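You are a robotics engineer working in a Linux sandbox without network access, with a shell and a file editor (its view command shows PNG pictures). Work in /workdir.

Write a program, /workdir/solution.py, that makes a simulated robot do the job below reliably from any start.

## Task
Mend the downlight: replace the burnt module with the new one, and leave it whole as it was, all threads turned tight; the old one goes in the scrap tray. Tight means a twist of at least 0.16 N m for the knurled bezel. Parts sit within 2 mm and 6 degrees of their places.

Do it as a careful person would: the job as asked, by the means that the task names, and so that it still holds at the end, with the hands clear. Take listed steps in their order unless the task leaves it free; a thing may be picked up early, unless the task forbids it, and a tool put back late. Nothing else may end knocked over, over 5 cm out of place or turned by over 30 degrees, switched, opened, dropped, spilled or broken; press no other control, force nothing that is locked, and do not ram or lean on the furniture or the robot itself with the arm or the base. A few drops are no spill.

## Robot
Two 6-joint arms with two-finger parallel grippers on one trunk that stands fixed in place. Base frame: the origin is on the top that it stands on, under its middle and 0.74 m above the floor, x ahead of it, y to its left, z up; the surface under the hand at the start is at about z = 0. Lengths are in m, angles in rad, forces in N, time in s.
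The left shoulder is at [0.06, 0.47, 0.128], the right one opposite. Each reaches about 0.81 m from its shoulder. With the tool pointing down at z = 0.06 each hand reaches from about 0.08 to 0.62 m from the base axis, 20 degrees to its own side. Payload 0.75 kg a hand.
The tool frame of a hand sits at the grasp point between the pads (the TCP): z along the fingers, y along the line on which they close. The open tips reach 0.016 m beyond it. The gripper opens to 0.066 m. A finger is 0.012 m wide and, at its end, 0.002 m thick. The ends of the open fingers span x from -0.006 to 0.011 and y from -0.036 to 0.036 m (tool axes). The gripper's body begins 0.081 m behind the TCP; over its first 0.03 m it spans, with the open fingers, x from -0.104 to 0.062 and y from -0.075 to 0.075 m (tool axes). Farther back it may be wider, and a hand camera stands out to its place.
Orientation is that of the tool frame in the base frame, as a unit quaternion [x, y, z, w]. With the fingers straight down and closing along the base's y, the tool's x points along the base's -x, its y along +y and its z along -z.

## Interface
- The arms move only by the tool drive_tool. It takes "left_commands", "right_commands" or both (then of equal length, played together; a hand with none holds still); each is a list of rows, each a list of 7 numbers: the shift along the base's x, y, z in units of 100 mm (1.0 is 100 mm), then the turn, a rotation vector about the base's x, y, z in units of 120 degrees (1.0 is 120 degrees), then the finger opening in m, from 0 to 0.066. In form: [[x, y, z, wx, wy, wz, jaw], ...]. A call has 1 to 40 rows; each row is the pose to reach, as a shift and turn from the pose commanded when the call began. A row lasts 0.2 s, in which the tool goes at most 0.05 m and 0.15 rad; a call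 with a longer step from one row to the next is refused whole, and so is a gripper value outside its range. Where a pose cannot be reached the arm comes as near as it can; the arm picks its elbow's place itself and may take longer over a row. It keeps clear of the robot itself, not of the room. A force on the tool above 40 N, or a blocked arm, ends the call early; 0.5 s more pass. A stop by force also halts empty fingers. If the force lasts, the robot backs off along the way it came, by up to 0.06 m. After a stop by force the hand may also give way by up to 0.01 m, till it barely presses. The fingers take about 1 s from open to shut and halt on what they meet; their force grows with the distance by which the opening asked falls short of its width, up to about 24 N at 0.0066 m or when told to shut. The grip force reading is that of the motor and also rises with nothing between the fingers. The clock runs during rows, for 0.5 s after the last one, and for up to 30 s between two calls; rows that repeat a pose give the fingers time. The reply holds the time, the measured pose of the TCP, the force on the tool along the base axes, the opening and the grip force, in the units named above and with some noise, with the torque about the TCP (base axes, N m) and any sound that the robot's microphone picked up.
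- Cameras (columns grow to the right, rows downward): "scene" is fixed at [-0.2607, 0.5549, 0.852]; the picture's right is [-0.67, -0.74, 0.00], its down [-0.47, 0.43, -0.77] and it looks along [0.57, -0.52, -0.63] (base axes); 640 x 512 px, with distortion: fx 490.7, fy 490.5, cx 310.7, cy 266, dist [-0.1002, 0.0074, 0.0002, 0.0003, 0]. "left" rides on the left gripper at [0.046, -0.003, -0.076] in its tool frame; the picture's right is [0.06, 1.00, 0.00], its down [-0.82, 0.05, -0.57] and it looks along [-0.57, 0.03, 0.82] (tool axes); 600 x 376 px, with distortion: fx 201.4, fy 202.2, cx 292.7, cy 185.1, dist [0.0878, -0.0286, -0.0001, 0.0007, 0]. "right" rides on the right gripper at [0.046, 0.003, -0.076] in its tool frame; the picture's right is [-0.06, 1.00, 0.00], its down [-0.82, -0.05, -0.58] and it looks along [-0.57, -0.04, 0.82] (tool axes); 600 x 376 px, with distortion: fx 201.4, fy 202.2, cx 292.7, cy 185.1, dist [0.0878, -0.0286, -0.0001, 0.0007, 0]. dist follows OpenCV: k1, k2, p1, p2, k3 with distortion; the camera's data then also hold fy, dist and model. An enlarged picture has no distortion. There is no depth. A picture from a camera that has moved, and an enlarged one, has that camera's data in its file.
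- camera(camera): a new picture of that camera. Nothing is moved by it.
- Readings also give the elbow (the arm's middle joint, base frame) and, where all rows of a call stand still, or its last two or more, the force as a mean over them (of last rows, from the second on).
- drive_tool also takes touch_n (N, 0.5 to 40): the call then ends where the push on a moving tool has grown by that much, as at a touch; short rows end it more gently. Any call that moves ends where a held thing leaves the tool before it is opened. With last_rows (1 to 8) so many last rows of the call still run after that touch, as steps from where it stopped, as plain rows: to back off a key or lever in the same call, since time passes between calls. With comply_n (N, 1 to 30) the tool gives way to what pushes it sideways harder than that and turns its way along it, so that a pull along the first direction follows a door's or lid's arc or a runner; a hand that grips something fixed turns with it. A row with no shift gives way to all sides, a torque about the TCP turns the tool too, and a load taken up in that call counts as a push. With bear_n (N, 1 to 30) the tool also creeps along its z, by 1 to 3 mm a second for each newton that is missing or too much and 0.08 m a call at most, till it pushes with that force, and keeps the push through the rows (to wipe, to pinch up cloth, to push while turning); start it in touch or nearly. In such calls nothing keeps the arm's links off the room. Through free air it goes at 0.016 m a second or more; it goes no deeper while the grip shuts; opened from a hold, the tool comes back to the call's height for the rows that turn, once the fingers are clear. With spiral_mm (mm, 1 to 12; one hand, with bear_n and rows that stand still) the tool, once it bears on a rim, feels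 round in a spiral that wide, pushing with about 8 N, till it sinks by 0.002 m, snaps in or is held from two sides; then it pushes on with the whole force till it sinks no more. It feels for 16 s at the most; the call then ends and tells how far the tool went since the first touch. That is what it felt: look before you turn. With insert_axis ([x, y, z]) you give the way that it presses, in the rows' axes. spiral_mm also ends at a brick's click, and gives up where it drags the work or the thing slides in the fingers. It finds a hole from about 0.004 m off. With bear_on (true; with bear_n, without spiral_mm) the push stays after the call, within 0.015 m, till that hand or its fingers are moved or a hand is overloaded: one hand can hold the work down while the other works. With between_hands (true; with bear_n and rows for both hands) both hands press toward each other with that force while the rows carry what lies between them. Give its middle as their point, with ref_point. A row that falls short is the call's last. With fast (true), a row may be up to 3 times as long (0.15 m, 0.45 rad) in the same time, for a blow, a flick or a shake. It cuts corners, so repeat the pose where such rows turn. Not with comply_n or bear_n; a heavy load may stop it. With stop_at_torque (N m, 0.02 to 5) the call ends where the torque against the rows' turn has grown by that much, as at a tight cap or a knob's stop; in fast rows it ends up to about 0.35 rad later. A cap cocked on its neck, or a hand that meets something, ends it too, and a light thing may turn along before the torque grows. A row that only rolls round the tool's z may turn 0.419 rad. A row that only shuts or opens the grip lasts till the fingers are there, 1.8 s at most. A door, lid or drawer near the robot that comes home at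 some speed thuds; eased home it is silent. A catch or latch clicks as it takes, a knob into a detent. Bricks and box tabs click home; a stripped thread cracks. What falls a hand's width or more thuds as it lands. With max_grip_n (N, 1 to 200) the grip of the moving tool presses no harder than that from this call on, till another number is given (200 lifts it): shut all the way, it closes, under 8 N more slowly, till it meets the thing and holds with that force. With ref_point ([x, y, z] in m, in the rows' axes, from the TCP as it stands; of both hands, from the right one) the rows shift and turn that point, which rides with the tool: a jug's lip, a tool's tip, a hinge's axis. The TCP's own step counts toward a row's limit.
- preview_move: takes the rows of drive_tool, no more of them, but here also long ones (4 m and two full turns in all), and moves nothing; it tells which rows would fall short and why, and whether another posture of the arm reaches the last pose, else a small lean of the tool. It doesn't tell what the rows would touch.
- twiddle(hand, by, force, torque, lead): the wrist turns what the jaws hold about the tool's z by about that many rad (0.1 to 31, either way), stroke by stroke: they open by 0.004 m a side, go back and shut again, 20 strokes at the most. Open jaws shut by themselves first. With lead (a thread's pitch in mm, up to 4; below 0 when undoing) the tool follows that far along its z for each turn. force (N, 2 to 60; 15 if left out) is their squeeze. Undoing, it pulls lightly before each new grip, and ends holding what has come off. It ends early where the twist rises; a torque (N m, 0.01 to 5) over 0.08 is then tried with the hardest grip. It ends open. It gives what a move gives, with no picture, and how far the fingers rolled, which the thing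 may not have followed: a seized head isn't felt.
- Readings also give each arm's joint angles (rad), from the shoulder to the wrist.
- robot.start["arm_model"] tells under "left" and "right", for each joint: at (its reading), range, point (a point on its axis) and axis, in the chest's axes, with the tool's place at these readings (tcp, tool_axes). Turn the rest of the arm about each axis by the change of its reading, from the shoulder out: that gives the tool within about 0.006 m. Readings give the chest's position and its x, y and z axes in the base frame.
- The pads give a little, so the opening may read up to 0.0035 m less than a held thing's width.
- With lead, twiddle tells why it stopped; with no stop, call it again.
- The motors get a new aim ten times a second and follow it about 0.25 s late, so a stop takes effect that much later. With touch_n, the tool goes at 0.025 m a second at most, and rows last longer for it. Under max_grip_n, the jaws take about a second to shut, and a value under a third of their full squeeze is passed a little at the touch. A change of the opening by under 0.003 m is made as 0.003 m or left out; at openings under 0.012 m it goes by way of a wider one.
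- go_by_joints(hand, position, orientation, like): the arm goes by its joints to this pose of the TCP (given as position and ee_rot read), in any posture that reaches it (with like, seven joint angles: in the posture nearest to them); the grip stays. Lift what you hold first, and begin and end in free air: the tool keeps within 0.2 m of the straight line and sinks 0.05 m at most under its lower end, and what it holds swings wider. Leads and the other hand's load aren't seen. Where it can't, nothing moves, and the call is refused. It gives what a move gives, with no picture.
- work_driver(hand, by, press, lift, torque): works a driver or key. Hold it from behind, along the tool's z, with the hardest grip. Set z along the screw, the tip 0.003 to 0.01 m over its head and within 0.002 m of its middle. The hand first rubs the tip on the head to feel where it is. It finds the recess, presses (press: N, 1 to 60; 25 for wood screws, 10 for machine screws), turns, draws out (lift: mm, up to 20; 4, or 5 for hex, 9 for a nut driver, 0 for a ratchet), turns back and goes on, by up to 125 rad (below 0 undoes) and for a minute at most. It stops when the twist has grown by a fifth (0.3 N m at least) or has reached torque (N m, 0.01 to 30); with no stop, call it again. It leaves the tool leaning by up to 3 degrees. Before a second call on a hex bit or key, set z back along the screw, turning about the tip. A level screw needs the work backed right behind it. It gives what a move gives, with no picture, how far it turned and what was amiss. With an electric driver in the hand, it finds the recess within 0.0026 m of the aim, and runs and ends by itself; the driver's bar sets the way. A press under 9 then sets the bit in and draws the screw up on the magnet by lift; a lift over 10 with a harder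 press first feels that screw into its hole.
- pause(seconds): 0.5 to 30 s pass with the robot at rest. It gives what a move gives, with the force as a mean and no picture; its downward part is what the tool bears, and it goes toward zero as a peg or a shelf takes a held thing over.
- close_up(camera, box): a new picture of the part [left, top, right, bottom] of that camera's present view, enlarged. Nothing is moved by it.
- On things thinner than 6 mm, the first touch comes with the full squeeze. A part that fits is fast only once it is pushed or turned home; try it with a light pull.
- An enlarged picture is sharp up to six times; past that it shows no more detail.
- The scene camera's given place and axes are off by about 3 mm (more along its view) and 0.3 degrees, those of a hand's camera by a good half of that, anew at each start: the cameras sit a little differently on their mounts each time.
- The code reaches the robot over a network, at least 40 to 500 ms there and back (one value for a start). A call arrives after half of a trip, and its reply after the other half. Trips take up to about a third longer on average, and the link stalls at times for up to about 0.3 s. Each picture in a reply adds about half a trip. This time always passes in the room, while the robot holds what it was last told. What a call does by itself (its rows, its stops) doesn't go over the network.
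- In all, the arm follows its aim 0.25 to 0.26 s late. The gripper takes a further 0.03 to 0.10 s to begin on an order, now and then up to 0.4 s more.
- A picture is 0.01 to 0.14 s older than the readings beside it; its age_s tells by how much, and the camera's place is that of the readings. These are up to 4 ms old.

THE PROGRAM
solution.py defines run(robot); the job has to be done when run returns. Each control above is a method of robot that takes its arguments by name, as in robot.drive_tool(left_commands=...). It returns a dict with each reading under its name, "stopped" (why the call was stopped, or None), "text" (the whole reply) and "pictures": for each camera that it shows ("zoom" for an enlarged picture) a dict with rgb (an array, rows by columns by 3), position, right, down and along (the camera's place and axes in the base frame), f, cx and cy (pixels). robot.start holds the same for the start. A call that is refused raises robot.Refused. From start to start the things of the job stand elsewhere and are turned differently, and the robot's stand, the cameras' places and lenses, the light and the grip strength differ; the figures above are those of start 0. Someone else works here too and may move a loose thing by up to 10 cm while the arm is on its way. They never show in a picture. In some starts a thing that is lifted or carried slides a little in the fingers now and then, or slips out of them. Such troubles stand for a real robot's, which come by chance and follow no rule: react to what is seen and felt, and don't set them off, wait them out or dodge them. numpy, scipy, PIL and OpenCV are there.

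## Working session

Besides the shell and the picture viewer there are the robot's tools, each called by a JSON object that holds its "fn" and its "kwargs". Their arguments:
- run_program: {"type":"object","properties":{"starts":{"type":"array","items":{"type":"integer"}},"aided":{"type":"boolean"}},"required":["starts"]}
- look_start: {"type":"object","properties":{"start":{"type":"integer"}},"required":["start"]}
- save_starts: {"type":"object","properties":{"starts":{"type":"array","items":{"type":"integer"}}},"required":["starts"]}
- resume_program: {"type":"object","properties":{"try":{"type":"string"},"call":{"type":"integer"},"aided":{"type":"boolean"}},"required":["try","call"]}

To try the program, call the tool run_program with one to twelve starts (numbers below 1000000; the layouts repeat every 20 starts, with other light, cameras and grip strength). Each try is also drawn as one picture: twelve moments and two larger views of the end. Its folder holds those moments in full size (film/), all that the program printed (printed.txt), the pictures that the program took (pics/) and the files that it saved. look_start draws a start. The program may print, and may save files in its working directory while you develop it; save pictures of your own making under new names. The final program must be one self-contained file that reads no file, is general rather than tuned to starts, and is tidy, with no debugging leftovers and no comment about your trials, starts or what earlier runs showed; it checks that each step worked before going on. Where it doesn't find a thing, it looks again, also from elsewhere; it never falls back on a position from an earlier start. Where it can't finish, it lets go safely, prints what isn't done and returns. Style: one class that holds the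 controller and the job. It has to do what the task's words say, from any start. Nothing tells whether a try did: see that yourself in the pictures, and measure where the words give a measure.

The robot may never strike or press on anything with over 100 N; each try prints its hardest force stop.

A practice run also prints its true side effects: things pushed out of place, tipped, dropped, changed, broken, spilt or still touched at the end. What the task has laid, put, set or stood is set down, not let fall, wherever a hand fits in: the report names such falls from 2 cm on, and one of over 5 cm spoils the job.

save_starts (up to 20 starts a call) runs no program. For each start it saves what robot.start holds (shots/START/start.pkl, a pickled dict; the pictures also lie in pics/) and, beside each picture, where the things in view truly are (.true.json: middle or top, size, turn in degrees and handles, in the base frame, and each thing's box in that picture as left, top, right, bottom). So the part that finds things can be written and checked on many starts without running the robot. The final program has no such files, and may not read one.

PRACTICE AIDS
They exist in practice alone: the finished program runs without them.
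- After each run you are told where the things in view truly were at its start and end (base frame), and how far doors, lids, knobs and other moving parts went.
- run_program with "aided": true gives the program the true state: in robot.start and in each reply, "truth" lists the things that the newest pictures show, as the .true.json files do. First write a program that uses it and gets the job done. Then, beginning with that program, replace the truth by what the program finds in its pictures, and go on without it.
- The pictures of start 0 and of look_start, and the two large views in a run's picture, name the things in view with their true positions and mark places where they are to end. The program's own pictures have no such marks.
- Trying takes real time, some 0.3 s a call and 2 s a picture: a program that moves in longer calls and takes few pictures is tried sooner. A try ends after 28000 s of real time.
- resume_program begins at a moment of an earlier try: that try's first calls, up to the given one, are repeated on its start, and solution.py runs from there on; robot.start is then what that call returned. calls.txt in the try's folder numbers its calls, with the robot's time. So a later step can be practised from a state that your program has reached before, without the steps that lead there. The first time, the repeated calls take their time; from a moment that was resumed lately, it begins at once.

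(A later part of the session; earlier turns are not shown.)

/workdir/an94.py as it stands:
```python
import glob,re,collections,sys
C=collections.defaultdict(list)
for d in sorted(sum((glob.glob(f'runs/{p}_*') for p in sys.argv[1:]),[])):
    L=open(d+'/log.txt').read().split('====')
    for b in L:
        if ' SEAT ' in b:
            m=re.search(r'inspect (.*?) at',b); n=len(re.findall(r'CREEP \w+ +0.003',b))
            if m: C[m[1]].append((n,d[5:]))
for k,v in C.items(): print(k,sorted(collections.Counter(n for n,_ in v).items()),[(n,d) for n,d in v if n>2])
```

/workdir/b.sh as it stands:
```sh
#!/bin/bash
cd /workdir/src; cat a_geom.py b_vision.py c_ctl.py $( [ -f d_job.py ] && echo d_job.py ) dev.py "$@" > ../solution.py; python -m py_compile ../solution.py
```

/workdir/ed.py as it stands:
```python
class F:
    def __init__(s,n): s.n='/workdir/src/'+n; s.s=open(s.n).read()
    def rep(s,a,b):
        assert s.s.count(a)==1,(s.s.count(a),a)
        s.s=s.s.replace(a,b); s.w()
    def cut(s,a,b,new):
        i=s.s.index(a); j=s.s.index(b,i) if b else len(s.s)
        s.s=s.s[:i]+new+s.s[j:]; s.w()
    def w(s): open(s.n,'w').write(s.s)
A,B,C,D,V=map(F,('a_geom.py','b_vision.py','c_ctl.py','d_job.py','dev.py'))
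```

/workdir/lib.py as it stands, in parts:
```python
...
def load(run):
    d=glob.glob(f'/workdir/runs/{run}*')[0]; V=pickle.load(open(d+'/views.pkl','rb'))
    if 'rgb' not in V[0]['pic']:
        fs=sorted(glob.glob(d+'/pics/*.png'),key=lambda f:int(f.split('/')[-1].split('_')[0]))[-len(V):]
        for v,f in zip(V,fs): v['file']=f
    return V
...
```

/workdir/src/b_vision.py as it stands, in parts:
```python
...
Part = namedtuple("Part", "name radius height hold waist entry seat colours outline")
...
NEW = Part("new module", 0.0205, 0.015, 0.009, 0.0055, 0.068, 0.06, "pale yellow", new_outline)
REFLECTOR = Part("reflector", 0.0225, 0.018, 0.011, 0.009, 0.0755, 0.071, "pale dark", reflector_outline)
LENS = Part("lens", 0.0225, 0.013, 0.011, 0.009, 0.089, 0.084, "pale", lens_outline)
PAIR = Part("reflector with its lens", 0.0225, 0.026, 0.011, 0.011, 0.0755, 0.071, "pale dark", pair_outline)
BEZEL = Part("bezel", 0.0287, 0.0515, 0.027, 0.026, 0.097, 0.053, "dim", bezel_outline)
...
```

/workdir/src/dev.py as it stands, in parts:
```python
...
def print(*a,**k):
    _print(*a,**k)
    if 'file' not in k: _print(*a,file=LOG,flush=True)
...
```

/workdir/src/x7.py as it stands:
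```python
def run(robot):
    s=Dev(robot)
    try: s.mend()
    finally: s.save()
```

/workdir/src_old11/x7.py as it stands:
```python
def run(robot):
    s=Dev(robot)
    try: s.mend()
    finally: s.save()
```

```bash
cd /workdir; python - <<'E'
from ed import *
B.rep('Part("reflector", 0.0225, 0.018, 0.011,','Part("reflector", 0.0225, 0.018, 0.009,')
B.rep('Part("reflector with its lens", 0.0225, 0.026, 0.011,','Part("reflector with its lens", 0.0225, 0.026, 0.009,')
E
grep -n "= Part(" src/b_vision.py; ./b.sh x7.py
```

```text
250:BURNT = Part("burnt module", 0.0205, 0.015, 0.009, 0.0055, 0.068, 0.06, "brown", burnt_outline)
251:NEW = Part("new module", 0.0205, 0.015, 0.009, 0.0055, 0.068, 0.06, "pale yellow", new_outline)
252:REFLECTOR = Part("reflector", 0.0225, 0.018, 0.009, 0.009, 0.0755, 0.071, "pale dark", reflector_outline)
253:LENS = Part("lens", 0.0225, 0.013, 0.011, 0.009, 0.089, 0.084, "pale", lens_outline)
254:PAIR = Part("reflector with its lens", 0.0225, 0.026, 0.009, 0.011, 0.0755, 0.071, "pale dark", pair_outline)
255:BEZEL = Part("bezel", 0.0287, 0.0515, 0.027, 0.026, 0.097, 0.053, "dim", bezel_outline)
```

{"fn": "run_program", "kwargs": {"starts": [212,213,214,215,216,217,218,219,220,221,222,223]}}

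```text
start 212: the program ran to its end; ended at 443 s after 352 calls; force stops 0; side effects: none; picture: runs/053_start212/film.png
truly, at the start (base frame, m): new module middle [0.142, -0.062, 0.008], turned -130.0 degrees; frosted lens middle [0.367, 0.0, 0.091], turned -90.0 degrees; knurled bezel middle [0.367, 0.0, 0.074], turned -90.0 degrees; scrap tray top [0.357, 0.285, 0.004], turned -87.0 degrees; scrap tray middle [0.357, 0.285, 0.018], turned -87.0 degrees; leaflet middle [0.618, 0.061, 0.133], turned -93.0 degrees
truly, at the end (base frame, m): frosted lens middle [0.367, -0.001, 0.091], turned -89.0 degrees; knurled bezel middle [0.367, 0.0, 0.075], turned 77.0 degrees; burnt module middle [0.357, 0.285, 0.012], turned -65.0 degrees; scrap tray top [0.357, 0.285, 0.004], turned -87.0 degrees; scrap tray middle [0.357, 0.285, 0.018], turned -87.0 degrees
The bezel is down and holds a twist of over 0.28 N m.
The downlight is mended.

start 213: the program ran to its end; ended at 606 s after 439 calls; force stops 0; side effects: none; picture: runs/053_start213/film.png
truly, at the start (base frame, m): new module middle [0.404, -0.097, 0.008], turned -46.0 degrees; frosted lens middle [0.367, 0.0, 0.091], turned -90.0 degrees; knurled bezel middle [0.367, 0.0, 0.074], turned -90.0 degrees; scrap tray top [0.357, 0.285, 0.004], turned -87.0 degrees; scrap tray middle [0.357, 0.285, 0.018], turned -87.0 degrees; leaflet middle [0.594, 0.043, 0.133], turned -99.0 degrees
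truly, at the end (base frame, m): frosted lens middle [0.367, 0.0, 0.091], turned -90.0 degrees; knurled bezel middle [0.367, 0.0, 0.075], turned 58.0 degrees; burnt module middle [0.354, 0.287, 0.012], turned -65.0 degrees; scrap tray top [0.357, 0.284, 0.004], turned -87.0 degrees; scrap tray middle [0.357, 0.284, 0.018], turned -87.0 degrees
The bezel is down and holds a twist of over 0.25 N m.
The downlight is mended.

start 214: the program ran to its end; ended at 469 s after 409 calls; force stops 0; side effects: none; picture: runs/053_start214/film.png
truly, at the start (base frame, m): new module middle [0.271, 0.043, 0.008], turned 126.0 degrees; frosted lens middle [0.367, 0.0, 0.091], turned -90.0 degrees; knurled bezel middle [0.367, 0.0, 0.074], turned -90.0 degrees; scrap tray top [0.357, 0.285, 0.004], turned -87.0 degrees; scrap tray middle [0.357, 0.285, 0.018], turned -87.0 degrees; leaflet middle [0.602, -0.004, 0.133], turned -97.0 degrees
truly, at the end (base frame, m): frosted lens middle [0.366, 0.001, 0.091], turned -82.0 degrees; knurled bezel middle [0.367, 0.0, 0.075], turned 117.0 degrees; burnt module middle [0.356, 0.286, 0.012], turned -65.0 degrees; scrap tray top [0.357, 0.285, 0.004], turned -87.0 degrees; scrap tray middle [0.357, 0.285, 0.018], turned -87.0 degrees
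The bezel is down and holds a twist of over 0.27 N m.
The downlight is mended.

start 215: the program ran to its end; ended at 568 s after 402 calls; force stops 0; side effects: none; picture: runs/053_start215/film.png
truly, at the start (base frame, m): new module middle [0.2, -0.187, 0.008], turned 24.0 degrees; frosted lens middle [0.317, 0.0, 0.091], turned -90.0 degrees; knurled bezel middle [0.317, 0.0, 0.074], turned -90.0 degrees; scrap tray top [0.307, 0.285, 0.004], turned -87.0 degrees; scrap tray middle [0.307, 0.285, 0.018], turned -87.0 degrees; leaflet middle [0.56, -0.106, 0.133], turned -85.0 degrees
truly, at the end (base frame, m): frosted lens middle [0.316, 0.0, 0.091], turned -90.0 degrees; knurled bezel middle [0.317, 0.0, 0.074], turned 113.0 degrees; burnt module middle [0.309, 0.287, 0.012], turned -65.0 degrees; scrap tray top [0.307, 0.285, 0.004], turned -87.0 degrees; scrap tray middle [0.307, 0.285, 0.018], turned -87.0 degrees
The bezel is down and holds a twist of over 0.24 N m.
The downlight is mended.

start 216: the program ran to its end; ended at 432 s after 345 calls; force stops 0; side effects: none; picture: runs/053_start216/film.png
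truly, at the start (base frame, m): new module middle [0.449, 0.077, 0.008], turned -47.0 degrees; frosted lens middle [0.367, 0.0, 0.091], turned -90.0 degrees; knurled bezel middle [0.367, 0.0, 0.074], turned -90.0 degrees; scrap tray top [0.357, 0.285, 0.004], turned -87.0 degrees; scrap tray middle [0.357, 0.285, 0.018], turned -87.0 degrees; leaflet middle [0.608, -0.119, 0.133], turned -88.0 degrees
truly, at the end (base frame, m): frosted lens middle [0.366, 0.0, 0.091], turned -89.0 degrees; knurled bezel middle [0.367, 0.0, 0.075], turned 84.0 degrees; burnt module middle [0.356, 0.285, 0.012], turned -65.0 degrees; scrap tray top [0.357, 0.285, 0.004], turned -87.0 degrees; scrap tray middle [0.357, 0.285, 0.018], turned -87.0 degrees
The bezel is down and holds a twist of over 0.24 N m.
The downlight is mended.

start 217: the program ran to its end; ended at 591 s after 404 calls; force stops 0; side effects: none; picture: runs/053_start217/film.png
truly, at the start (base frame, m): new module middle [0.359, -0.132, 0.008], turned 4.0 degrees; frosted lens middle [0.367, 0.05, 0.091], turned -90.0 degrees; knurled bezel middle [0.367, 0.05, 0.074], turned -90.0 degrees; scrap tray top [0.357, 0.335, 0.004], turned -87.0 degrees; scrap tray middle [0.357, 0.335, 0.018], turned -87.0 degrees; leaflet middle [0.561, 0.05, 0.133], turned -93.0 degrees
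truly, at the end (base frame, m): frosted lens middle [0.368, 0.05, 0.09], turned -91.0 degrees; knurled bezel middle [0.367, 0.05, 0.075], turned 116.0 degrees; burnt module middle [0.36, 0.335, 0.012], turned -60.0 degrees; scrap tray top [0.357, 0.335, 0.004], turned -87.0 degrees; scrap tray middle [0.357, 0.335, 0.018], turned -87.0 degrees
The bezel is down and holds a twist of over 0.28 N m.
The downlight is mended.

start 218: the program ran to its end; ended at 604 s after 397 calls; force stops 0; side effects: none; picture: runs/053_start218/film.png
truly, at the start (base frame, m): new module middle [0.369, -0.221, 0.008], turned 58.0 degrees; frosted lens middle [0.367, -0.05, 0.091], turned -90.0 degrees; knurled bezel middle [0.367, -0.05, 0.074], turned -90.0 degrees; scrap tray top [0.357, 0.235, 0.004], turned -87.0 degrees; scrap tray middle [0.357, 0.235, 0.018], turned -87.0 degrees; leaflet middle [0.539, -0.083, 0.133], turned -86.0 degrees
truly, at the end (base frame, m): frosted lens middle [0.367, -0.049, 0.091], turned -88.0 degrees; knurled bezel middle [0.367, -0.05, 0.074], turned 110.0 degrees; burnt module middle [0.357, 0.234, 0.012], turned -47.0 degrees; scrap tray top [0.357, 0.235, 0.004], turned -87.0 degrees; scrap tray middle [0.357, 0.235, 0.018], turned -87.0 degrees
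The bezel is down and holds a twist of over 0.26 N m.
The downlight is mended.

start 219: the program ran to its end; ended at 531 s after 367 calls; force stops 0; side effects: none; picture: runs/053_start219/film.png
truly, at the start (base frame, m): new module middle [0.154, -0.211, 0.008], turned 3.0 degrees; frosted lens middle [0.367, -0.05, 0.091], turned -90.0 degrees; knurled bezel middle [0.367, -0.05, 0.074], turned -90.0 degrees; scrap tray top [0.357, 0.235, 0.004], turned -87.0 degrees; scrap tray middle [0.357, 0.235, 0.018], turned -87.0 degrees; leaflet middle [0.583, -0.107, 0.133], turned -86.0 degrees
truly, at the end (base frame, m): frosted lens middle [0.368, -0.05, 0.091], turned -90.0 degrees; knurled bezel middle [0.367, -0.05, 0.075], turned 109.0 degrees; burnt module middle [0.356, 0.234, 0.012], turned -46.0 degrees; scrap tray top [0.357, 0.235, 0.004], turned -87.0 degrees; scrap tray middle [0.357, 0.235, 0.018], turned -87.0 degrees
The bezel is down and holds a twist of over 0.24 N m.
The downlight is mended.

start 220: the program ran to its end; ended at 547 s after 382 calls; force stops 0; side effects: none; picture: runs/053_start220/film.png
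truly, at the start (base frame, m): new module middle [0.236, -0.304, 0.008], turned 68.0 degrees; frosted lens middle [0.367, -0.15, 0.091], turned -90.0 degrees; knurled bezel middle [0.367, -0.15, 0.074], turned -90.0 degrees; scrap tray top [0.357, 0.135, 0.004], turned -87.0 degrees; leaflet middle [0.551, -0.249, 0.133], turned -87.0 degrees; screw holder middle [0.267, 0.71, 0.008], turned -90.0 degrees; scrap tray middle [0.357, 0.135, 0.018], turned -87.0 degrees
truly, at the end (base frame, m): frosted lens middle [0.366, -0.151, 0.091], turned -88.0 degrees; knurled bezel middle [0.367, -0.15, 0.074], turned 114.0 degrees; burnt module middle [0.359, 0.134, 0.012], turned -51.0 degrees; scrap tray top [0.357, 0.135, 0.004], turned -87.0 degrees; screw holder middle [0.267, 0.71, 0.008], turned -90.0 degrees; leaflet middle [0.551, -0.249, 0.133], turned -87.0 degrees; scrap tray middle [0.357, 0.135, 0.018], turned -87.0 degrees
The bezel is down and holds a twist of over 0.26 N m.
The downlight is mended.

start 221: the program ran to its end; ended at 627 s after 472 calls; force stops 0; side effects: none; picture: runs/053_start221/film.png
truly, at the start (base frame, m): new module middle [0.266, -0.196, 0.008], turned -11.0 degrees; frosted lens middle [0.367, -0.15, 0.091], turned -90.0 degrees; knurled bezel middle [0.367, -0.15, 0.074], turned -90.0 degrees; scrap tray top [0.357, 0.135, 0.004], turned -87.0 degrees; scrap tray middle [0.357, 0.135, 0.018], turned -87.0 degrees; leaflet middle [0.559, -0.037, 0.133], turned -87.0 degrees
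truly, at the end (base frame, m): round reflector middle [0.367, -0.15, 0.08], turned -92.0 degrees; frosted lens middle [0.366, -0.15, 0.09], turned -90.0 degrees; knurled bezel middle [0.367, -0.15, 0.075], turned 118.0 degrees; burnt module middle [0.356, 0.138, 0.012], turned -47.0 degrees; scrap tray top [0.357, 0.135, 0.004], turned -87.0 degrees; screw holder middle [0.267, 0.71, 0.008], turned -90.0 degrees; scrap tray middle [0.357, 0.135, 0.018], turned -87.0 degrees
Trouble: the reflector with its lens is not in the hand as it should be.
The bezel is down and holds a twist of over 0.25 N m.
The downlight is mended.

start 222: the program ran to its end; ended at 466 s after 351 calls; force stops 0; side effects: none; picture: runs/053_start222/film.png
truly, at the start (base frame, m): new module middle [0.09, -0.259, 0.008], turned 104.0 degrees; frosted lens middle [0.267, -0.1, 0.091], turned -90.0 degrees; knurled bezel middle [0.267, -0.1, 0.074], turned -90.0 degrees; scrap tray top [0.257, 0.185, 0.004], turned -87.0 degrees; scrap tray middle [0.257, 0.185, 0.018], turned -87.0 degrees; leaflet middle [0.481, -0.191, 0.133], turned -99.0 degrees
truly, at the end (base frame, m): round reflector middle [0.267, -0.099, 0.08], turned -88.0 degrees; frosted lens middle [0.267, -0.1, 0.091], turned -88.0 degrees; knurled bezel middle [0.267, -0.1, 0.074], turned 110.0 degrees; burnt module middle [0.254, 0.185, 0.012], turned -53.0 degrees; scrap tray top [0.257, 0.185, 0.004], turned -87.0 degrees; scrap tray middle [0.257, 0.185, 0.018], turned -87.0 degrees; leaflet middle [0.481, -0.191, 0.133], turned -99.0 degrees; screw holder middle [0.167, 0.76, 0.008], turned -90.0 degrees
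The bezel is down and holds a twist of over 0.24 N m.
The downlight is mended.

start 223: the program ran to its end; ended at 558 s after 400 calls; force stops 0; side effects: none; picture: runs/053_start223/film.png
truly, at the start (base frame, m): new module middle [0.25, -0.169, 0.008], turned 38.0 degrees; frosted lens middle [0.317, -0.05, 0.091], turned -90.0 degrees; knurled bezel middle [0.317, -0.05, 0.074], turned -90.0 degrees; scrap tray top [0.307, 0.235, 0.004], turned -87.0 degrees; scrap tray middle [0.307, 0.235, 0.018], turned -87.0 degrees; leaflet middle [0.507, -0.187, 0.133], turned -92.0 degrees
truly, at the end (base frame, m): frosted lens middle [0.317, -0.049, 0.091], turned -88.0 degrees; knurled bezel middle [0.317, -0.05, 0.074], turned -173.0 degrees; burnt module middle [0.308, 0.231, 0.012], turned -52.0 degrees; scrap tray top [0.307, 0.235, 0.004], turned -87.0 degrees; scrap tray middle [0.307, 0.235, 0.018], turned -87.0 degrees; leaflet middle [0.507, -0.187, 0.133], turned -92.0 degrees; screw holder middle [0.217, 0.81, 0.008], turned -90.0 degrees
Trouble: stopped in row 1 (right hand): the held thing left the tool; the commanded pose is now the measured one.
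The bezel is down and holds a twist of over 0.24 N m.
The downlight is mended.
```

```bash
cd /workdir; cat > an98.py <<'E'
import pickle,glob,sys,numpy as np
from scipy.spatial.transform import Rotation as R
for d in sorted(glob.glob(f'runs/{sys.argv[1]}_*')):
    L=pickle.load(open(d+'/log.pkl','rb')); out=[]
    for h in 'left','right':
        prev=None; seg=None
        for c,a,r in L:
            if h+'_position' not in r: continue
            w=r[h+'_grip_width']; M=R.from_quat(r[h+'_ee_rot']).as_matrix(); hd=np.arctan2(-M[0,1],M[1,1]); q=r[h+'_joint angles'][6]
            shut=c=='drive_tool' and h+'_commands' in a and a[h+'_commands'][-1][6]==0 and 0.053<w<0.058
            if shut and prev is not None:
                dh=(hd-prev[0]+np.pi)%(2*np.pi)-np.pi
                dq=-(q-prev[1])
                dh+=2*np.pi*round((dq-dh)/(2*np.pi))
                seg=(seg or 0)+dh
            elif c=='drive_tool' and h+'_commands' in a and seg is not None:
                out.append(round(np.degrees(seg))); seg=None
            prev=hd,q
    neg=[x for x in out[-5:]]
    print(d[5:],out,'pred',(sum(out)-90+180)%360-180)
E
python an98.py 053; python an94.py 053
```

```text
053_start212 [-400, -400, -400, -400, -5, 6, 400, 399, 400, 208] pred 78
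053_start213 [-400, -400, -399, -400, -7, 6, 399, 399, 400, 193] pred 61
053_start214 [-399, -400, -400, -400, 5, -4, 399, 400, 400, 247] pred 118
053_start215 [-400, -399, -400, -399, -7, 26, 399, 400, 400, 249] pred 139
053_start216 [-399, -400, -400, -400, -2, 2, 400, 399, 399, 220] pred 89
053_start217 [-400, -399, -400, -400, -13, 13, 399, 400, 400, 245] pred 115
053_start218 [321, 320, 320, 320, 11, -11, -320, -320, -320, -117] pred 114
053_start219 [320, 320, 320, 320, 13, -11, -320, -320, -321, -115] pred 116
053_start220 [320, 321, 320, 321, -16, 15, -320, -320, -320, -124] pred 107
053_start221 [320, 321, 320, 321, 17, -17, -321, -320, -320, -118] pred 113
053_start222 [320, 320, 320, 320, 17, -18, -320, -321, -320, -120] pred 108
053_start223 [320, 321, 320, 321, 0, 87, -13, -321, -320, -320, -121] pred -176
new module [(1, 11), (2, 1)] []
reflector with its lens [(1, 12)] []
bezel [(1, 11), (2, 1)] []
reflector [(1, 1)] []
lens [(1, 1)] []
```

{"fn": "run_program", "kwargs": {"starts": [224,225,226,227,228,229,230,231,232,233,234,235]}}

```text
start 224: the program ran to its end; ended at 489 s after 358 calls; force stops 0; side effects: none; picture: runs/054_start224/film.png
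truly, at the start (base frame, m): new module middle [0.181, -0.297, 0.008], turned -129.0 degrees; frosted lens middle [0.317, -0.05, 0.091], turned -90.0 degrees; knurled bezel middle [0.317, -0.05, 0.074], turned -90.0 degrees; scrap tray top [0.307, 0.235, 0.004], turned -87.0 degrees; leaflet middle [0.499, -0.163, 0.133], turned -81.0 degrees; scrap tray middle [0.307, 0.235, 0.018], turned -87.0 degrees
truly, at the end (base frame, m): frosted lens middle [0.316, -0.049, 0.091], turned -91.0 degrees; knurled bezel middle [0.317, -0.05, 0.075], turned 117.0 degrees; burnt module middle [0.307, 0.231, 0.012], turned -116.0 degrees; scrap tray top [0.307, 0.234, 0.004], turned -87.0 degrees; scrap tray middle [0.307, 0.234, 0.018], turned -87.0 degrees; leaflet middle [0.499, -0.163, 0.133], turned -81.0 degrees; screw holder middle [0.217, 0.81, 0.008], turned -90.0 degrees
The bezel is down and holds a twist of over 0.26 N m.
The downlight is mended.

start 225: the program ran to its end; ended at 494 s after 362 calls; force stops 0; side effects: none; picture: runs/054_start225/film.png
truly, at the start (base frame, m): new module middle [0.289, -0.261, 0.008], turned -173.0 degrees; frosted lens middle [0.317, -0.1, 0.091], turned -90.0 degrees; knurled bezel middle [0.317, -0.1, 0.074], turned -90.0 degrees; scrap tray top [0.307, 0.185, 0.004], turned -87.0 degrees; scrap tray middle [0.307, 0.185, 0.018], turned -87.0 degrees; leaflet middle [0.565, -0.047, 0.133], turned -89.0 degrees
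truly, at the end (base frame, m): new module middle [0.317, -0.1, 0.068], turned -90.0 degrees; frosted lens middle [0.316, -0.101, 0.091], turned -88.0 degrees; knurled bezel middle [0.317, -0.1, 0.075], turned 115.0 degrees; burnt module middle [0.309, 0.183, 0.012], turned -50.0 degrees; scrap tray top [0.307, 0.185, 0.004], turned -87.0 degrees; screw holder middle [0.217, 0.76, 0.008], turned -90.0 degrees; scrap tray middle [0.307, 0.185, 0.018], turned -87.0 degrees
The bezel is down and holds a twist of over 0.24 N m.
The downlight is mended.

start 226: the program ran to its end; ended at 573 s after 384 calls; force stops 0; side effects: none; picture: runs/054_start226/film.png
truly, at the start (base frame, m): new module middle [0.221, -0.226, 0.008], turned -113.0 degrees; frosted lens middle [0.267, -0.05, 0.091], turned -90.0 degrees; knurled bezel middle [0.267, -0.05, 0.074], turned -90.0 degrees; scrap tray top [0.257, 0.235, 0.004], turned -87.0 degrees; leaflet middle [0.472, -0.168, 0.133], turned -86.0 degrees; scrap tray middle [0.257, 0.235, 0.018], turned -87.0 degrees
truly, at the end (base frame, m): frosted lens middle [0.267, -0.049, 0.09], turned -89.0 degrees; knurled bezel middle [0.267, -0.05, 0.075], turned 114.0 degrees; burnt module middle [0.26, 0.238, 0.012], turned -48.0 degrees; scrap tray top [0.257, 0.234, 0.004], turned -87.0 degrees; scrap tray middle [0.257, 0.234, 0.018], turned -87.0 degrees; leaflet middle [0.472, -0.168, 0.133], turned -86.0 degrees; screw holder middle [0.167, 0.81, 0.008], turned -90.0 degrees
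The bezel is down and holds a twist of over 0.25 N m.
The downlight is mended.

start 227: the program ran to its end; ended at 460 s after 370 calls; force stops 0; side effects: none; picture: runs/054_start227/film.png
truly, at the start (base frame, m): new module middle [0.389, -0.279, 0.008], turned -111.0 degrees; frosted lens middle [0.367, -0.15, 0.091], turned -90.0 degrees; knurled bezel middle [0.367, -0.15, 0.074], turned -90.0 degrees; scrap tray top [0.357, 0.135, 0.004], turned -87.0 degrees; leaflet middle [0.575, -0.173, 0.133], turned -85.0 degrees; screw holder middle [0.267, 0.71, 0.008], turned -90.0 degrees; scrap tray middle [0.357, 0.135, 0.018], turned -87.0 degrees
truly, at the end (base frame, m): frosted lens middle [0.367, -0.15, 0.091], turned -91.0 degrees; knurled bezel middle [0.367, -0.15, 0.075], turned 116.0 degrees; burnt module middle [0.357, 0.135, 0.012], turned -58.0 degrees; scrap tray top [0.357, 0.135, 0.004], turned -87.0 degrees; scrap tray middle [0.357, 0.135, 0.018], turned -87.0 degrees
The bezel is down and holds a twist of over 0.26 N m.
The downlight is mended.

start 228: the program ran to its end; ended at 519 s after 386 calls; force stops 0; side effects: none; picture: runs/054_start228/film.png
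truly, at the start (base frame, m): new module middle [0.429, -0.338, 0.008], turned 5.0 degrees; frosted lens middle [0.367, -0.1, 0.091], turned -90.0 degrees; knurled bezel middle [0.367, -0.1, 0.074], turned -90.0 degrees; scrap tray top [0.357, 0.185, 0.004], turned -87.0 degrees; scrap tray middle [0.357, 0.185, 0.018], turned -87.0 degrees; leaflet middle [0.576, -0.007, 0.133], turned -81.0 degrees
truly, at the end (base frame, m): frosted lens middle [0.366, -0.099, 0.09], turned -91.0 degrees; knurled bezel middle [0.367, -0.1, 0.074], turned 112.0 degrees; burnt module middle [0.358, 0.183, 0.012], turned -58.0 degrees; scrap tray top [0.357, 0.185, 0.004], turned -87.0 degrees; screw holder middle [0.267, 0.76, 0.008], turned -90.0 degrees; scrap tray middle [0.357, 0.185, 0.018], turned -87.0 degrees
The bezel is down and holds a twist of over 0.27 N m.
The downlight is mended.

start 229: the program ran to its end; ended at 610 s after 388 calls; force stops 0; side effects: none; picture: runs/054_start229/film.png
truly, at the start (base frame, m): new module middle [0.338, -0.245, 0.008], turned -26.0 degrees; frosted lens middle [0.367, -0.05, 0.091], turned -90.0 degrees; knurled bezel middle [0.367, -0.05, 0.074], turned -90.0 degrees; scrap tray top [0.357, 0.235, 0.004], turned -87.0 degrees; scrap tray middle [0.357, 0.235, 0.018], turned -87.0 degrees; leaflet middle [0.582, -0.035, 0.133], turned -80.0 degrees
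truly, at the end (base frame, m): frosted lens middle [0.367, -0.051, 0.091], turned -91.0 degrees; knurled bezel middle [0.367, -0.05, 0.075], turned 99.0 degrees; burnt module middle [0.359, 0.235, 0.012], turned -50.0 degrees; scrap tray top [0.357, 0.235, 0.004], turned -87.0 degrees; scrap tray middle [0.357, 0.235, 0.018], turned -87.0 degrees
The bezel is down and holds a twist of over 0.28 N m.
The downlight is mended.

start 230: the program ran to its end; ended at 405 s after 341 calls; force stops 0; side effects: none; picture: runs/054_start230/film.png
truly, at the start (base frame, m): new module middle [0.252, -0.057, 0.008], turned 109.0 degrees; frosted lens middle [0.317, 0.05, 0.091], turned -90.0 degrees; knurled bezel middle [0.317, 0.05, 0.074], turned -90.0 degrees; scrap tray top [0.307, 0.335, 0.004], turned -87.0 degrees; leaflet middle [0.491, -0.053, 0.133], turned -92.0 degrees; scrap tray middle [0.307, 0.335, 0.018], turned -87.0 degrees
truly, at the end (base frame, m): frosted lens middle [0.318, 0.05, 0.091], turned -90.0 degrees; knurled bezel middle [0.317, 0.05, 0.075], turned 112.0 degrees; burnt module middle [0.306, 0.338, 0.012], turned -59.0 degrees; scrap tray top [0.307, 0.335, 0.004], turned -87.0 degrees; scrap tray middle [0.307, 0.335, 0.018], turned -87.0 degrees
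The bezel is down and holds a twist of over 0.29 N m.
The downlight is mended.

start 231: the program ran to its end; ended at 462 s after 339 calls; force stops 0; side effects: none; picture: runs/054_start231/film.png
truly, at the start (base frame, m): new module middle [0.138, -0.063, 0.008], turned 101.0 degrees; frosted lens middle [0.317, 0.0, 0.091], turned -90.0 degrees; knurled bezel middle [0.317, 0.0, 0.074], turned -90.0 degrees; scrap tray top [0.307, 0.285, 0.004], turned -87.0 degrees; leaflet middle [0.517, -0.141, 0.133], turned -84.0 degrees; scrap tray middle [0.307, 0.285, 0.018], turned -87.0 degrees
truly, at the end (base frame, m): frosted lens middle [0.318, 0.0, 0.091], turned -92.0 degrees; knurled bezel middle [0.317, 0.0, 0.075], turned 115.0 degrees; burnt module middle [0.308, 0.287, 0.012], turned -65.0 degrees; scrap tray top [0.307, 0.285, 0.004], turned -87.0 degrees; scrap tray middle [0.307, 0.285, 0.018], turned -87.0 degrees
The bezel is down and holds a twist of over 0.28 N m.
The downlight is mended.

start 232: the program ran to its end; ended at 565 s after 360 calls; force stops 0; side effects: none; picture: runs/054_start232/film.png
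truly, at the start (base frame, m): new module middle [0.142, -0.062, 0.008], turned -130.0 degrees; frosted lens middle [0.367, 0.0, 0.091], turned -90.0 degrees; knurled bezel middle [0.367, 0.0, 0.074], turned -90.0 degrees; scrap tray top [0.357, 0.285, 0.004], turned -87.0 degrees; scrap tray middle [0.357, 0.285, 0.018], turned -87.0 degrees; leaflet middle [0.618, 0.061, 0.133], turned -93.0 degrees
truly, at the end (base frame, m): frosted lens middle [0.367, 0.0, 0.091], turned -91.0 degrees; knurled bezel middle [0.367, 0.0, 0.074], turned 69.0 degrees; burnt module middle [0.356, 0.289, 0.012], turned -64.0 degrees; scrap tray top [0.357, 0.285, 0.004], turned -87.0 degrees; scrap tray middle [0.357, 0.285, 0.018], turned -87.0 degrees
The bezel is down and holds a twist of over 0.28 N m.
The downlight is mended.

start 233: the program ran to its end; ended at 465 s after 391 calls; force stops 0; side effects: none; picture: runs/054_start233/film.png
truly, at the start (base frame, m): new module middle [0.404, -0.097, 0.008], turned -46.0 degrees; frosted lens middle [0.367, 0.0, 0.091], turned -90.0 degrees; knurled bezel middle [0.367, 0.0, 0.074], turned -90.0 degrees; scrap tray top [0.357, 0.285, 0.004], turned -87.0 degrees; scrap tray middle [0.357, 0.285, 0.018], turned -87.0 degrees; leaflet middle [0.594, 0.043, 0.133], turned -99.0 degrees
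truly, at the end (base frame, m): frosted lens middle [0.366, 0.0, 0.091], turned -91.0 degrees; knurled bezel middle [0.367, 0.0, 0.074], turned 115.0 degrees; burnt module middle [0.356, 0.286, 0.012], turned -65.0 degrees; scrap tray top [0.357, 0.285, 0.004], turned -87.0 degrees; scrap tray middle [0.357, 0.285, 0.018], turned -87.0 degrees
The bezel is down and holds a twist of over 0.24 N m.
The downlight is mended.

start 234: the program ran to its end; ended at 442 s after 361 calls; force stops 0; side effects: none; picture: runs/054_start234/film.png
truly, at the start (base frame, m): new module middle [0.271, 0.043, 0.008], turned 126.0 degrees; frosted lens middle [0.367, 0.0, 0.091], turned -90.0 degrees; knurled bezel middle [0.367, 0.0, 0.074], turned -90.0 degrees; scrap tray top [0.357, 0.285, 0.004], turned -87.0 degrees; scrap tray middle [0.357, 0.285, 0.018], turned -87.0 degrees; leaflet middle [0.602, -0.004, 0.133], turned -97.0 degrees
truly, at the end (base frame, m): frosted lens middle [0.367, 0.001, 0.091], turned -91.0 degrees; knurled bezel middle [0.367, 0.0, 0.075], turned 56.0 degrees; burnt module middle [0.36, 0.287, 0.012], turned -65.0 degrees; scrap tray top [0.359, 0.288, 0.004], turned -87.0 degrees; scrap tray middle [0.359, 0.288, 0.018], turned -87.0 degrees
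The bezel is down and holds a twist of over 0.24 N m.
The downlight is mended.

start 235: the program ran to its end; ended at 505 s after 382 calls; force stops 0; side effects: none; picture: runs/054_start235/film.png
truly, at the start (base frame, m): new module middle [0.2, -0.187, 0.008], turned 24.0 degrees; frosted lens middle [0.317, 0.0, 0.091], turned -90.0 degrees; knurled bezel middle [0.317, 0.0, 0.074], turned -90.0 degrees; scrap tray top [0.307, 0.285, 0.004], turned -87.0 degrees; scrap tray middle [0.307, 0.285, 0.018], turned -87.0 degrees; leaflet middle [0.56, -0.106, 0.133], turned -85.0 degrees
truly, at the end (base frame, m): frosted lens middle [0.317, 0.0, 0.091], turned -89.0 degrees; knurled bezel middle [0.317, 0.0, 0.074], turned 115.0 degrees; burnt module middle [0.303, 0.285, 0.012], turned -65.0 degrees; scrap tray top [0.307, 0.285, 0.004], turned -87.0 degrees; scrap tray middle [0.307, 0.285, 0.018], turned -87.0 degrees
The bezel is down and holds a twist of over 0.24 N m.
The downlight is mended.
```

```bash
cd /workdir; grep -n "locate scrap" runs/054_start234/log.txt; grep -n "SCRAP" -A34 runs/054_start234/log.txt | cut -c1-190
```

```text
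7:  4     8 locate scrap tray [356. 284.] 0
222:165   214   locate scrap tray [358. 280.] 0
219:162   210 SCRAP left
220-163   214   travel err [ 1.4 -0.5  5.7] l [-11.3 289.   72.9] tilt [-0.9  0.5] q6 0.02 F [2.0, -1.9, -0.1] M [-0.02, -0.01, 0.01] w 0.0395
221-164   214   inspect burnt module at [357.41 283.91  65.29] tilt 0.8 yaw 25.1 d [-0.15  0.48 -0.2 ] 0.2
222-165   214   locate scrap tray [358. 280.] 0
223-165   214   SET_DOWN left [358. 280.   4.]
224-166   221     travel err [-0.2 -0.1 -0.7] l [-10.9 285.5  24.3] tilt [-0.3  0. ] q6 -0.01 F [0.9, 1.4, 1.2] M [-0.02, 0.03, -0.05] w 0.0395
225-167   221     inspect burnt module at [357.82 280.34  16.6 ] tilt 0.4 yaw 25.4 d [-0.08  0.37 -0.57] 0.0
226-167   221     CREEP left 
227-168   223       .  -4.0 l [ -9.5 284.3  12.8] tilt [-0.5  0. ] q6 -0.01 F [0.7, -0.1, 1.5] M [0.01, 0.07, -0.02] w 0.0395
228-169   224       .  -4.0 l [ -9.8 284.5   8.9] tilt [-0.3  0.1] q6 0.00 F [0.8, -0.4, 0.9] M [0.04, 0.04, 0.03] w 0.0395
229-170   224       .  -4.0 l [-10.4 285.4   5.2] tilt [-0.3  0.2] q6 0.01 F [1.4, -1.1, 0.8] M [0.0, 0.03, 0.04] w 0.0395
230-171   225       .  -1.2 l [ -9.5 285.4   4.9] tilt [-0.  -0.1] q6 0.01 F [-3.3, 1.5, 4.0] M [-0.08, -0.09, 0.01] w 0.0395
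231-171   225     LET_GO left
232-172   226       grip l [-10.8 284.6  11.6] tilt [11.6 -8. ] q6 0.02 F [-2.9, -0.5, 2.8] M [0.02, -0.07, 0.05] w 0.0543
233-172   226       CREEP left  0.008
234-173   227         .   8.0 l [-11.5 287.1  17.4] tilt [10.6 -7.1] q6 0.02 F [-1.1, -0.1, -3.0] M [-0.04, 0.0, 0.06] w 0.0546
235-174   228         .   8.0 l [ -9.1 285.1  26. ] tilt [12.  -7.9] q6 0.00 F [2.6, -1.3, -0.2] M [0.03, 0.02, -0.03] w 0.0546
236-175   228         .   8.0 l [-11.8 285.4  34.2] tilt [11.4 -7.4] q6 -0.00 F [0.0, 1.8, -1.8] M [0.01, -0.02, -0.04] w 0.0546
237-176   229       travel err [-0.5  0.5 -0.3] l [-12.3 285.9  51.8] tilt [11.5 -7.3] q6 -0.01 F [0.9, 0.5, -1.3] M [-0.02, 0.0, -0.04] w 0.0546
238-177   229     sight left [358.29 279.86  12.35] ['burn'] share 0.67 score 79 burnt module at [360.22 282.29   4.63] tilt 0.1 yaw -120.0
239-177   229 ==== step {'new ': [270, 42, 8, 0], 'beze': [300, 129, 26, 0], 'refl': [250, -49, 9, 0], 'lens': [250, -49, 20, 0], 'burn': [360, 282, 12, 0]}
240-177   229 TAKE new module
241-177   229   REST right
242-177   229   APPROACH left new module 
243-178   233     travel err [-0.2 -0.7  0.3] l [-12.3 285.6  66.2] tilt [11.5 -7.2] q6 -0.01 F [-0.4, 0.2, -2.1] M [-0.06, 0.01, 0.01] w 0.0585
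244-179   237     travel err [-2.1  0.9 -4.3] l [-112.8   55.9   62.9] tilt [11.5 -7. ] q6 -0.78 F [-1.9, 3.3, -0.2] M [-0.01, 0.02, 0.0] w 0.0585
245-180   237     correct True share 0.89 [ 0.    0.01 -0.08  0.12 -0.11  0.03]
246-180   237     sight left [270.14  42.07   7.59] ['new '] share 0.89 score 164 new module at [271.39  38.14  -0.48] tilt 0.1 yaw 126.4
247-180   237   GRASP left new module  
248-181   239     travel err [ 0.9  0.7 -0.8] l [-95.5  44.3  26.2] tilt [12.3 -7.2] q6 -0.80 F [-0.9, 3.6, 0.7] M [0.01, 0.05, -0.01] w 0.0585
249-181   239     CREEP left  0.007
250-182   240       .  -7.0 l [-95.1  41.6  20.2] tilt [12.9 -7.6] q6 -0.83 F [0.2, -0.3, 1.4] M [0.08, 0.0, 0.02] w 0.0585
251-183   240       .  -7.0 l [-96.2  43.   14.1] tilt [12.8 -7.4] q6 -0.83 F [-0.3, 0.4, 0.5] M [-0.02, -0.02, -0.01] w 0.0585
252-184   241       .  -5.1 l [-98.1  44.9   7.1] tilt [12.1 -6.6] q6 -0.82 F [-1.2, 3.1, -0.4] M [-0.03, -0.04, 0.04] w 0.0585
253-184   241     SETTLE left  0.001
```

{"fn": "run_program", "kwargs": {"starts": [236,237,238,239,240,241,242,243,244,245,246,247]}}

```text
start 236: the program ran to its end; ended at 497 s after 350 calls; force stops 0; side effects: none; picture: runs/055_start236/film.png
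truly, at the start (base frame, m): new module middle [0.449, 0.077, 0.008], turned -47.0 degrees; frosted lens middle [0.367, 0.0, 0.091], turned -90.0 degrees; knurled bezel middle [0.367, 0.0, 0.074], turned -90.0 degrees; scrap tray top [0.357, 0.285, 0.004], turned -87.0 degrees; scrap tray middle [0.357, 0.285, 0.018], turned -87.0 degrees; leaflet middle [0.608, -0.119, 0.133], turned -88.0 degrees
truly, at the end (base frame, m): frosted lens middle [0.367, 0.0, 0.091], turned -89.0 degrees; knurled bezel middle [0.367, 0.0, 0.074], turned 74.0 degrees; burnt module middle [0.355, 0.284, 0.012], turned -64.0 degrees; scrap tray top [0.356, 0.283, 0.004], turned -87.0 degrees; scrap tray middle [0.356, 0.283, 0.018], turned -87.0 degrees
The bezel is down and holds a twist of over 0.30 N m.
The downlight is mended.

start 237: the program ran to its end; ended at 460 s after 380 calls; force stops 0; side effects: none; picture: runs/055_start237/film.png
truly, at the start (base frame, m): new module middle [0.359, -0.132, 0.008], turned 4.0 degrees; frosted lens middle [0.367, 0.05, 0.091], turned -90.0 degrees; knurled bezel middle [0.367, 0.05, 0.074], turned -90.0 degrees; scrap tray top [0.357, 0.335, 0.004], turned -87.0 degrees; scrap tray middle [0.357, 0.335, 0.018], turned -87.0 degrees; leaflet middle [0.561, 0.05, 0.133], turned -93.0 degrees
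truly, at the end (base frame, m): frosted lens middle [0.367, 0.05, 0.091], turned -87.0 degrees; knurled bezel middle [0.367, 0.05, 0.074], turned 112.0 degrees; burnt module middle [0.356, 0.337, 0.012], turned -60.0 degrees; scrap tray top [0.357, 0.335, 0.004], turned -87.0 degrees; scrap tray middle [0.357, 0.335, 0.018], turned -87.0 degrees
The bezel is down and holds a twist of over 0.43 N m.
The downlight is mended.

start 238: the program ran to its end; ended at 535 s after 422 calls; force stops 0; side effects: none; picture: runs/055_start238/film.png
truly, at the start (base frame, m): new module middle [0.369, -0.221, 0.008], turned 58.0 degrees; frosted lens middle [0.367, -0.05, 0.091], turned -90.0 degrees; knurled bezel middle [0.367, -0.05, 0.074], turned -90.0 degrees; scrap tray top [0.357, 0.235, 0.004], turned -87.0 degrees; scrap tray middle [0.357, 0.235, 0.018], turned -87.0 degrees; leaflet middle [0.539, -0.083, 0.133], turned -86.0 degrees
truly, at the end (base frame, m): round reflector middle [0.367, -0.05, 0.08], turned -83.0 degrees; frosted lens middle [0.367, -0.05, 0.09], turned -87.0 degrees; knurled bezel middle [0.367, -0.05, 0.075], turned 115.0 degrees; burnt module middle [0.359, 0.234, 0.012], turned -27.0 degrees; scrap tray top [0.357, 0.235, 0.004], turned -87.0 degrees; scrap tray middle [0.357, 0.235, 0.018], turned -87.0 degrees
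The bezel is down and holds a twist of over 0.28 N m.
The downlight is mended.

start 239: the program ran to its end; ended at 455 s after 367 calls; force stops 0; side effects: none; picture: runs/055_start239/film.png
truly, at the start (base frame, m): new module middle [0.154, -0.211, 0.008], turned 3.0 degrees; frosted lens middle [0.367, -0.05, 0.091], turned -90.0 degrees; knurled bezel middle [0.367, -0.05, 0.074], turned -90.0 degrees; scrap tray top [0.357, 0.235, 0.004], turned -87.0 degrees; scrap tray middle [0.357, 0.235, 0.018], turned -87.0 degrees; leaflet middle [0.583, -0.107, 0.133], turned -86.0 degrees
truly, at the end (base frame, m): frosted lens middle [0.367, -0.05, 0.09], turned -84.0 degrees; knurled bezel middle [0.367, -0.05, 0.075], turned 103.0 degrees; burnt module middle [0.354, 0.235, 0.012], turned -46.0 degrees; scrap tray top [0.357, 0.235, 0.004], turned -87.0 degrees; scrap tray middle [0.357, 0.235, 0.018], turned -87.0 degrees; screw holder middle [0.267, 0.81, 0.008], turned -90.0 degrees
The bezel is down and holds a twist of over 0.27 N m.
The downlight is mended.

start 240: the program ran to its end; ended at 523 s after 404 calls; force stops 0; side effects: none; picture: runs/055_start240/film.png
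truly, at the start (base frame, m): new module middle [0.236, -0.304, 0.008], turned 68.0 degrees; frosted lens middle [0.367, -0.15, 0.091], turned -90.0 degrees; knurled bezel middle [0.367, -0.15, 0.074], turned -90.0 degrees; scrap tray top [0.357, 0.135, 0.004], turned -87.0 degrees; scrap tray middle [0.357, 0.135, 0.018], turned -87.0 degrees; leaflet middle [0.551, -0.249, 0.133], turned -87.0 degrees
truly, at the end (base frame, m): frosted lens middle [0.366, -0.151, 0.091], turned -89.0 degrees; knurled bezel middle [0.367, -0.15, 0.074], turned 85.0 degrees; burnt module middle [0.357, 0.134, 0.012], turned -43.0 degrees; scrap tray top [0.357, 0.135, 0.004], turned -87.0 degrees; screw holder middle [0.267, 0.71, 0.008], turned -90.0 degrees; leaflet middle [0.551, -0.249, 0.133], turned -87.0 degrees; scrap tray middle [0.357, 0.135, 0.018], turned -87.0 degrees
The bezel is down and holds a twist of over 0.27 N m.
The downlight is mended.

start 241: the program ran to its end; ended at 464 s after 366 calls; force stops 0; side effects: none; picture: runs/055_start241/film.png
truly, at the start (base frame, m): new module middle [0.266, -0.196, 0.008], turned -11.0 degrees; frosted lens middle [0.367, -0.15, 0.091], turned -90.0 degrees; knurled bezel middle [0.367, -0.15, 0.074], turned -90.0 degrees; scrap tray top [0.357, 0.135, 0.004], turned -87.0 degrees; scrap tray middle [0.357, 0.135, 0.018], turned -87.0 degrees; leaflet middle [0.559, -0.037, 0.133], turned -87.0 degrees
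truly, at the end (base frame, m): frosted lens middle [0.367, -0.151, 0.09], turned -90.0 degrees; knurled bezel middle [0.367, -0.15, 0.075], turned 112.0 degrees; burnt module middle [0.358, 0.136, 0.012], turned -46.0 degrees; scrap tray top [0.357, 0.135, 0.004], turned -87.0 degrees; scrap tray middle [0.357, 0.135, 0.018], turned -87.0 degrees
The bezel is down and holds a twist of over 0.26 N m.
The downlight is mended.

start 242: the program ran to its end; ended at 485 s after 359 calls; force stops 0; side effects: none; picture: runs/055_start242/film.png
truly, at the start (base frame, m): new module middle [0.09, -0.259, 0.008], turned 104.0 degrees; frosted lens middle [0.267, -0.1, 0.091], turned -90.0 degrees; knurled bezel middle [0.267, -0.1, 0.074], turned -90.0 degrees; scrap tray top [0.257, 0.185, 0.004], turned -87.0 degrees; leaflet middle [0.481, -0.191, 0.133], turned -99.0 degrees; scrap tray middle [0.257, 0.185, 0.018], turned -87.0 degrees
truly, at the end (base frame, m): frosted lens middle [0.267, -0.1, 0.091], turned -88.0 degrees; knurled bezel middle [0.267, -0.1, 0.075], turned 111.0 degrees; burnt module middle [0.256, 0.185, 0.012], turned -50.0 degrees; scrap tray top [0.257, 0.185, 0.004], turned -87.0 degrees; scrap tray middle [0.257, 0.185, 0.018], turned -87.0 degrees; leaflet middle [0.481, -0.191, 0.133], turned -99.0 degrees
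The bezel is down and holds a twist of over 0.24 N m.
The downlight is mended.

start 243: the program ran to its end; ended at 517 s after 382 calls; force stops 0; side effects: none; picture: runs/055_start243/film.png
truly, at the start (base frame, m): new module middle [0.251, -0.169, 0.008], turned 38.0 degrees; frosted lens middle [0.317, -0.05, 0.091], turned -90.0 degrees; knurled bezel middle [0.317, -0.05, 0.074], turned -90.0 degrees; scrap tray top [0.307, 0.235, 0.004], turned -87.0 degrees; leaflet middle [0.507, -0.187, 0.133], turned -92.0 degrees; scrap tray middle [0.307, 0.235, 0.018], turned -87.0 degrees
truly, at the end (base frame, m): round reflector middle [0.317, -0.051, 0.08], turned -90.0 degrees; frosted lens middle [0.316, -0.051, 0.091], turned -90.0 degrees; knurled bezel middle [0.317, -0.05, 0.074], turned 114.0 degrees; burnt module middle [0.309, 0.232, 0.012], turned -44.0 degrees; scrap tray top [0.307, 0.235, 0.004], turned -87.0 degrees; scrap tray middle [0.307, 0.235, 0.018], turned -87.0 degrees; leaflet middle [0.507, -0.187, 0.133], turned -92.0 degrees
The bezel is down and holds a twist of over 0.26 N m.
The downlight is mended.

start 244: the program ran to its end; ended at 458 s after 377 calls; force stops 0; side effects: none; picture: runs/055_start244/film.png
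truly, at the start (base frame, m): new module middle [0.181, -0.297, 0.008], turned -129.0 degrees; frosted lens middle [0.317, -0.05, 0.091], turned -90.0 degrees; knurled bezel middle [0.317, -0.05, 0.074], turned -90.0 degrees; scrap tray top [0.307, 0.235, 0.004], turned -87.0 degrees; leaflet middle [0.499, -0.163, 0.133], turned -81.0 degrees; scrap tray middle [0.307, 0.235, 0.018], turned -87.0 degrees
truly, at the end (base frame, m): frosted lens middle [0.317, -0.05, 0.091], turned -89.0 degrees; knurled bezel middle [0.317, -0.05, 0.075], turned 116.0 degrees; burnt module middle [0.305, 0.232, 0.012], turned -45.0 degrees; scrap tray top [0.307, 0.235, 0.004], turned -87.0 degrees; scrap tray middle [0.307, 0.235, 0.018], turned -87.0 degrees; leaflet middle [0.499, -0.163, 0.133], turned -81.0 degrees
The bezel is down and holds a twist of over 0.25 N m.
The downlight is mended.

start 245: the program ran to its end; ended at 460 s after 380 calls; force stops 0; side effects: none; picture: runs/055_start245/film.png
truly, at the start (base frame, m): new module middle [0.289, -0.261, 0.008], turned -173.0 degrees; frosted lens middle [0.317, -0.1, 0.091], turned -90.0 degrees; knurled bezel middle [0.317, -0.1, 0.074], turned -90.0 degrees; scrap tray top [0.307, 0.185, 0.004], turned -87.0 degrees; scrap tray middle [0.307, 0.185, 0.018], turned -87.0 degrees; leaflet middle [0.565, -0.047, 0.133], turned -89.0 degrees
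truly, at the end (base frame, m): frosted lens middle [0.317, -0.1, 0.091], turned -90.0 degrees; knurled bezel middle [0.317, -0.1, 0.075], turned -49.0 degrees; burnt module middle [0.305, 0.185, 0.012], turned -51.0 degrees; scrap tray top [0.307, 0.185, 0.004], turned -87.0 degrees; screw holder middle [0.217, 0.76, 0.008], turned -90.0 degrees; scrap tray middle [0.307, 0.185, 0.018], turned -87.0 degrees
The bezel is down and holds a twist of over 0.26 N m.
The downlight is mended.

start 246: the program ran to its end; ended at 565 s after 347 calls; force stops 0; side effects: none; picture: runs/055_start246/film.png
truly, at the start (base frame, m): new module middle [0.221, -0.226, 0.008], turned -113.0 degrees; frosted lens middle [0.267, -0.05, 0.091], turned -90.0 degrees; knurled bezel middle [0.267, -0.05, 0.074], turned -90.0 degrees; scrap tray top [0.257, 0.235, 0.004], turned -87.0 degrees; leaflet middle [0.472, -0.168, 0.133], turned -86.0 degrees; scrap tray middle [0.257, 0.235, 0.018], turned -87.0 degrees
truly, at the end (base frame, m): new module middle [0.267, -0.05, 0.068], turned -90.0 degrees; frosted lens middle [0.267, -0.051, 0.091], turned -90.0 degrees; knurled bezel middle [0.267, -0.05, 0.075], turned 117.0 degrees; burnt module middle [0.257, 0.232, 0.012], turned -49.0 degrees; scrap tray top [0.257, 0.235, 0.004], turned -87.0 degrees; scrap tray middle [0.257, 0.235, 0.018], turned -87.0 degrees; leaflet middle [0.472, -0.168, 0.133], turned -86.0 degrees
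The bezel is down and holds a twist of over 0.27 N m.
The downlight is mended.

start 247: the program ran to its end; ended at 477 s after 371 calls; force stops 0; side effects: none; picture: runs/055_start247/film.png
truly, at the start (base frame, m): new module middle [0.389, -0.279, 0.008], turned -111.0 degrees; frosted lens middle [0.367, -0.15, 0.091], turned -90.0 degrees; knurled bezel middle [0.367, -0.15, 0.074], turned -90.0 degrees; scrap tray top [0.357, 0.135, 0.004], turned -87.0 degrees; scrap tray middle [0.357, 0.135, 0.018], turned -87.0 degrees; leaflet middle [0.575, -0.173, 0.133], turned -85.0 degrees
truly, at the end (base frame, m): round reflector middle [0.367, -0.149, 0.08], turned -92.0 degrees; frosted lens middle [0.367, -0.149, 0.091], turned -91.0 degrees; knurled bezel middle [0.367, -0.15, 0.074], turned 111.0 degrees; burnt module middle [0.355, 0.13, 0.012], turned -18.0 degrees; scrap tray top [0.357, 0.135, 0.004], turned -87.0 degrees; screw holder middle [0.267, 0.71, 0.008], turned -90.0 degrees; scrap tray middle [0.357, 0.135, 0.018], turned -87.0 degrees
The bezel is down and holds a twist of over 0.25 N m.
The downlight is mended.
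```

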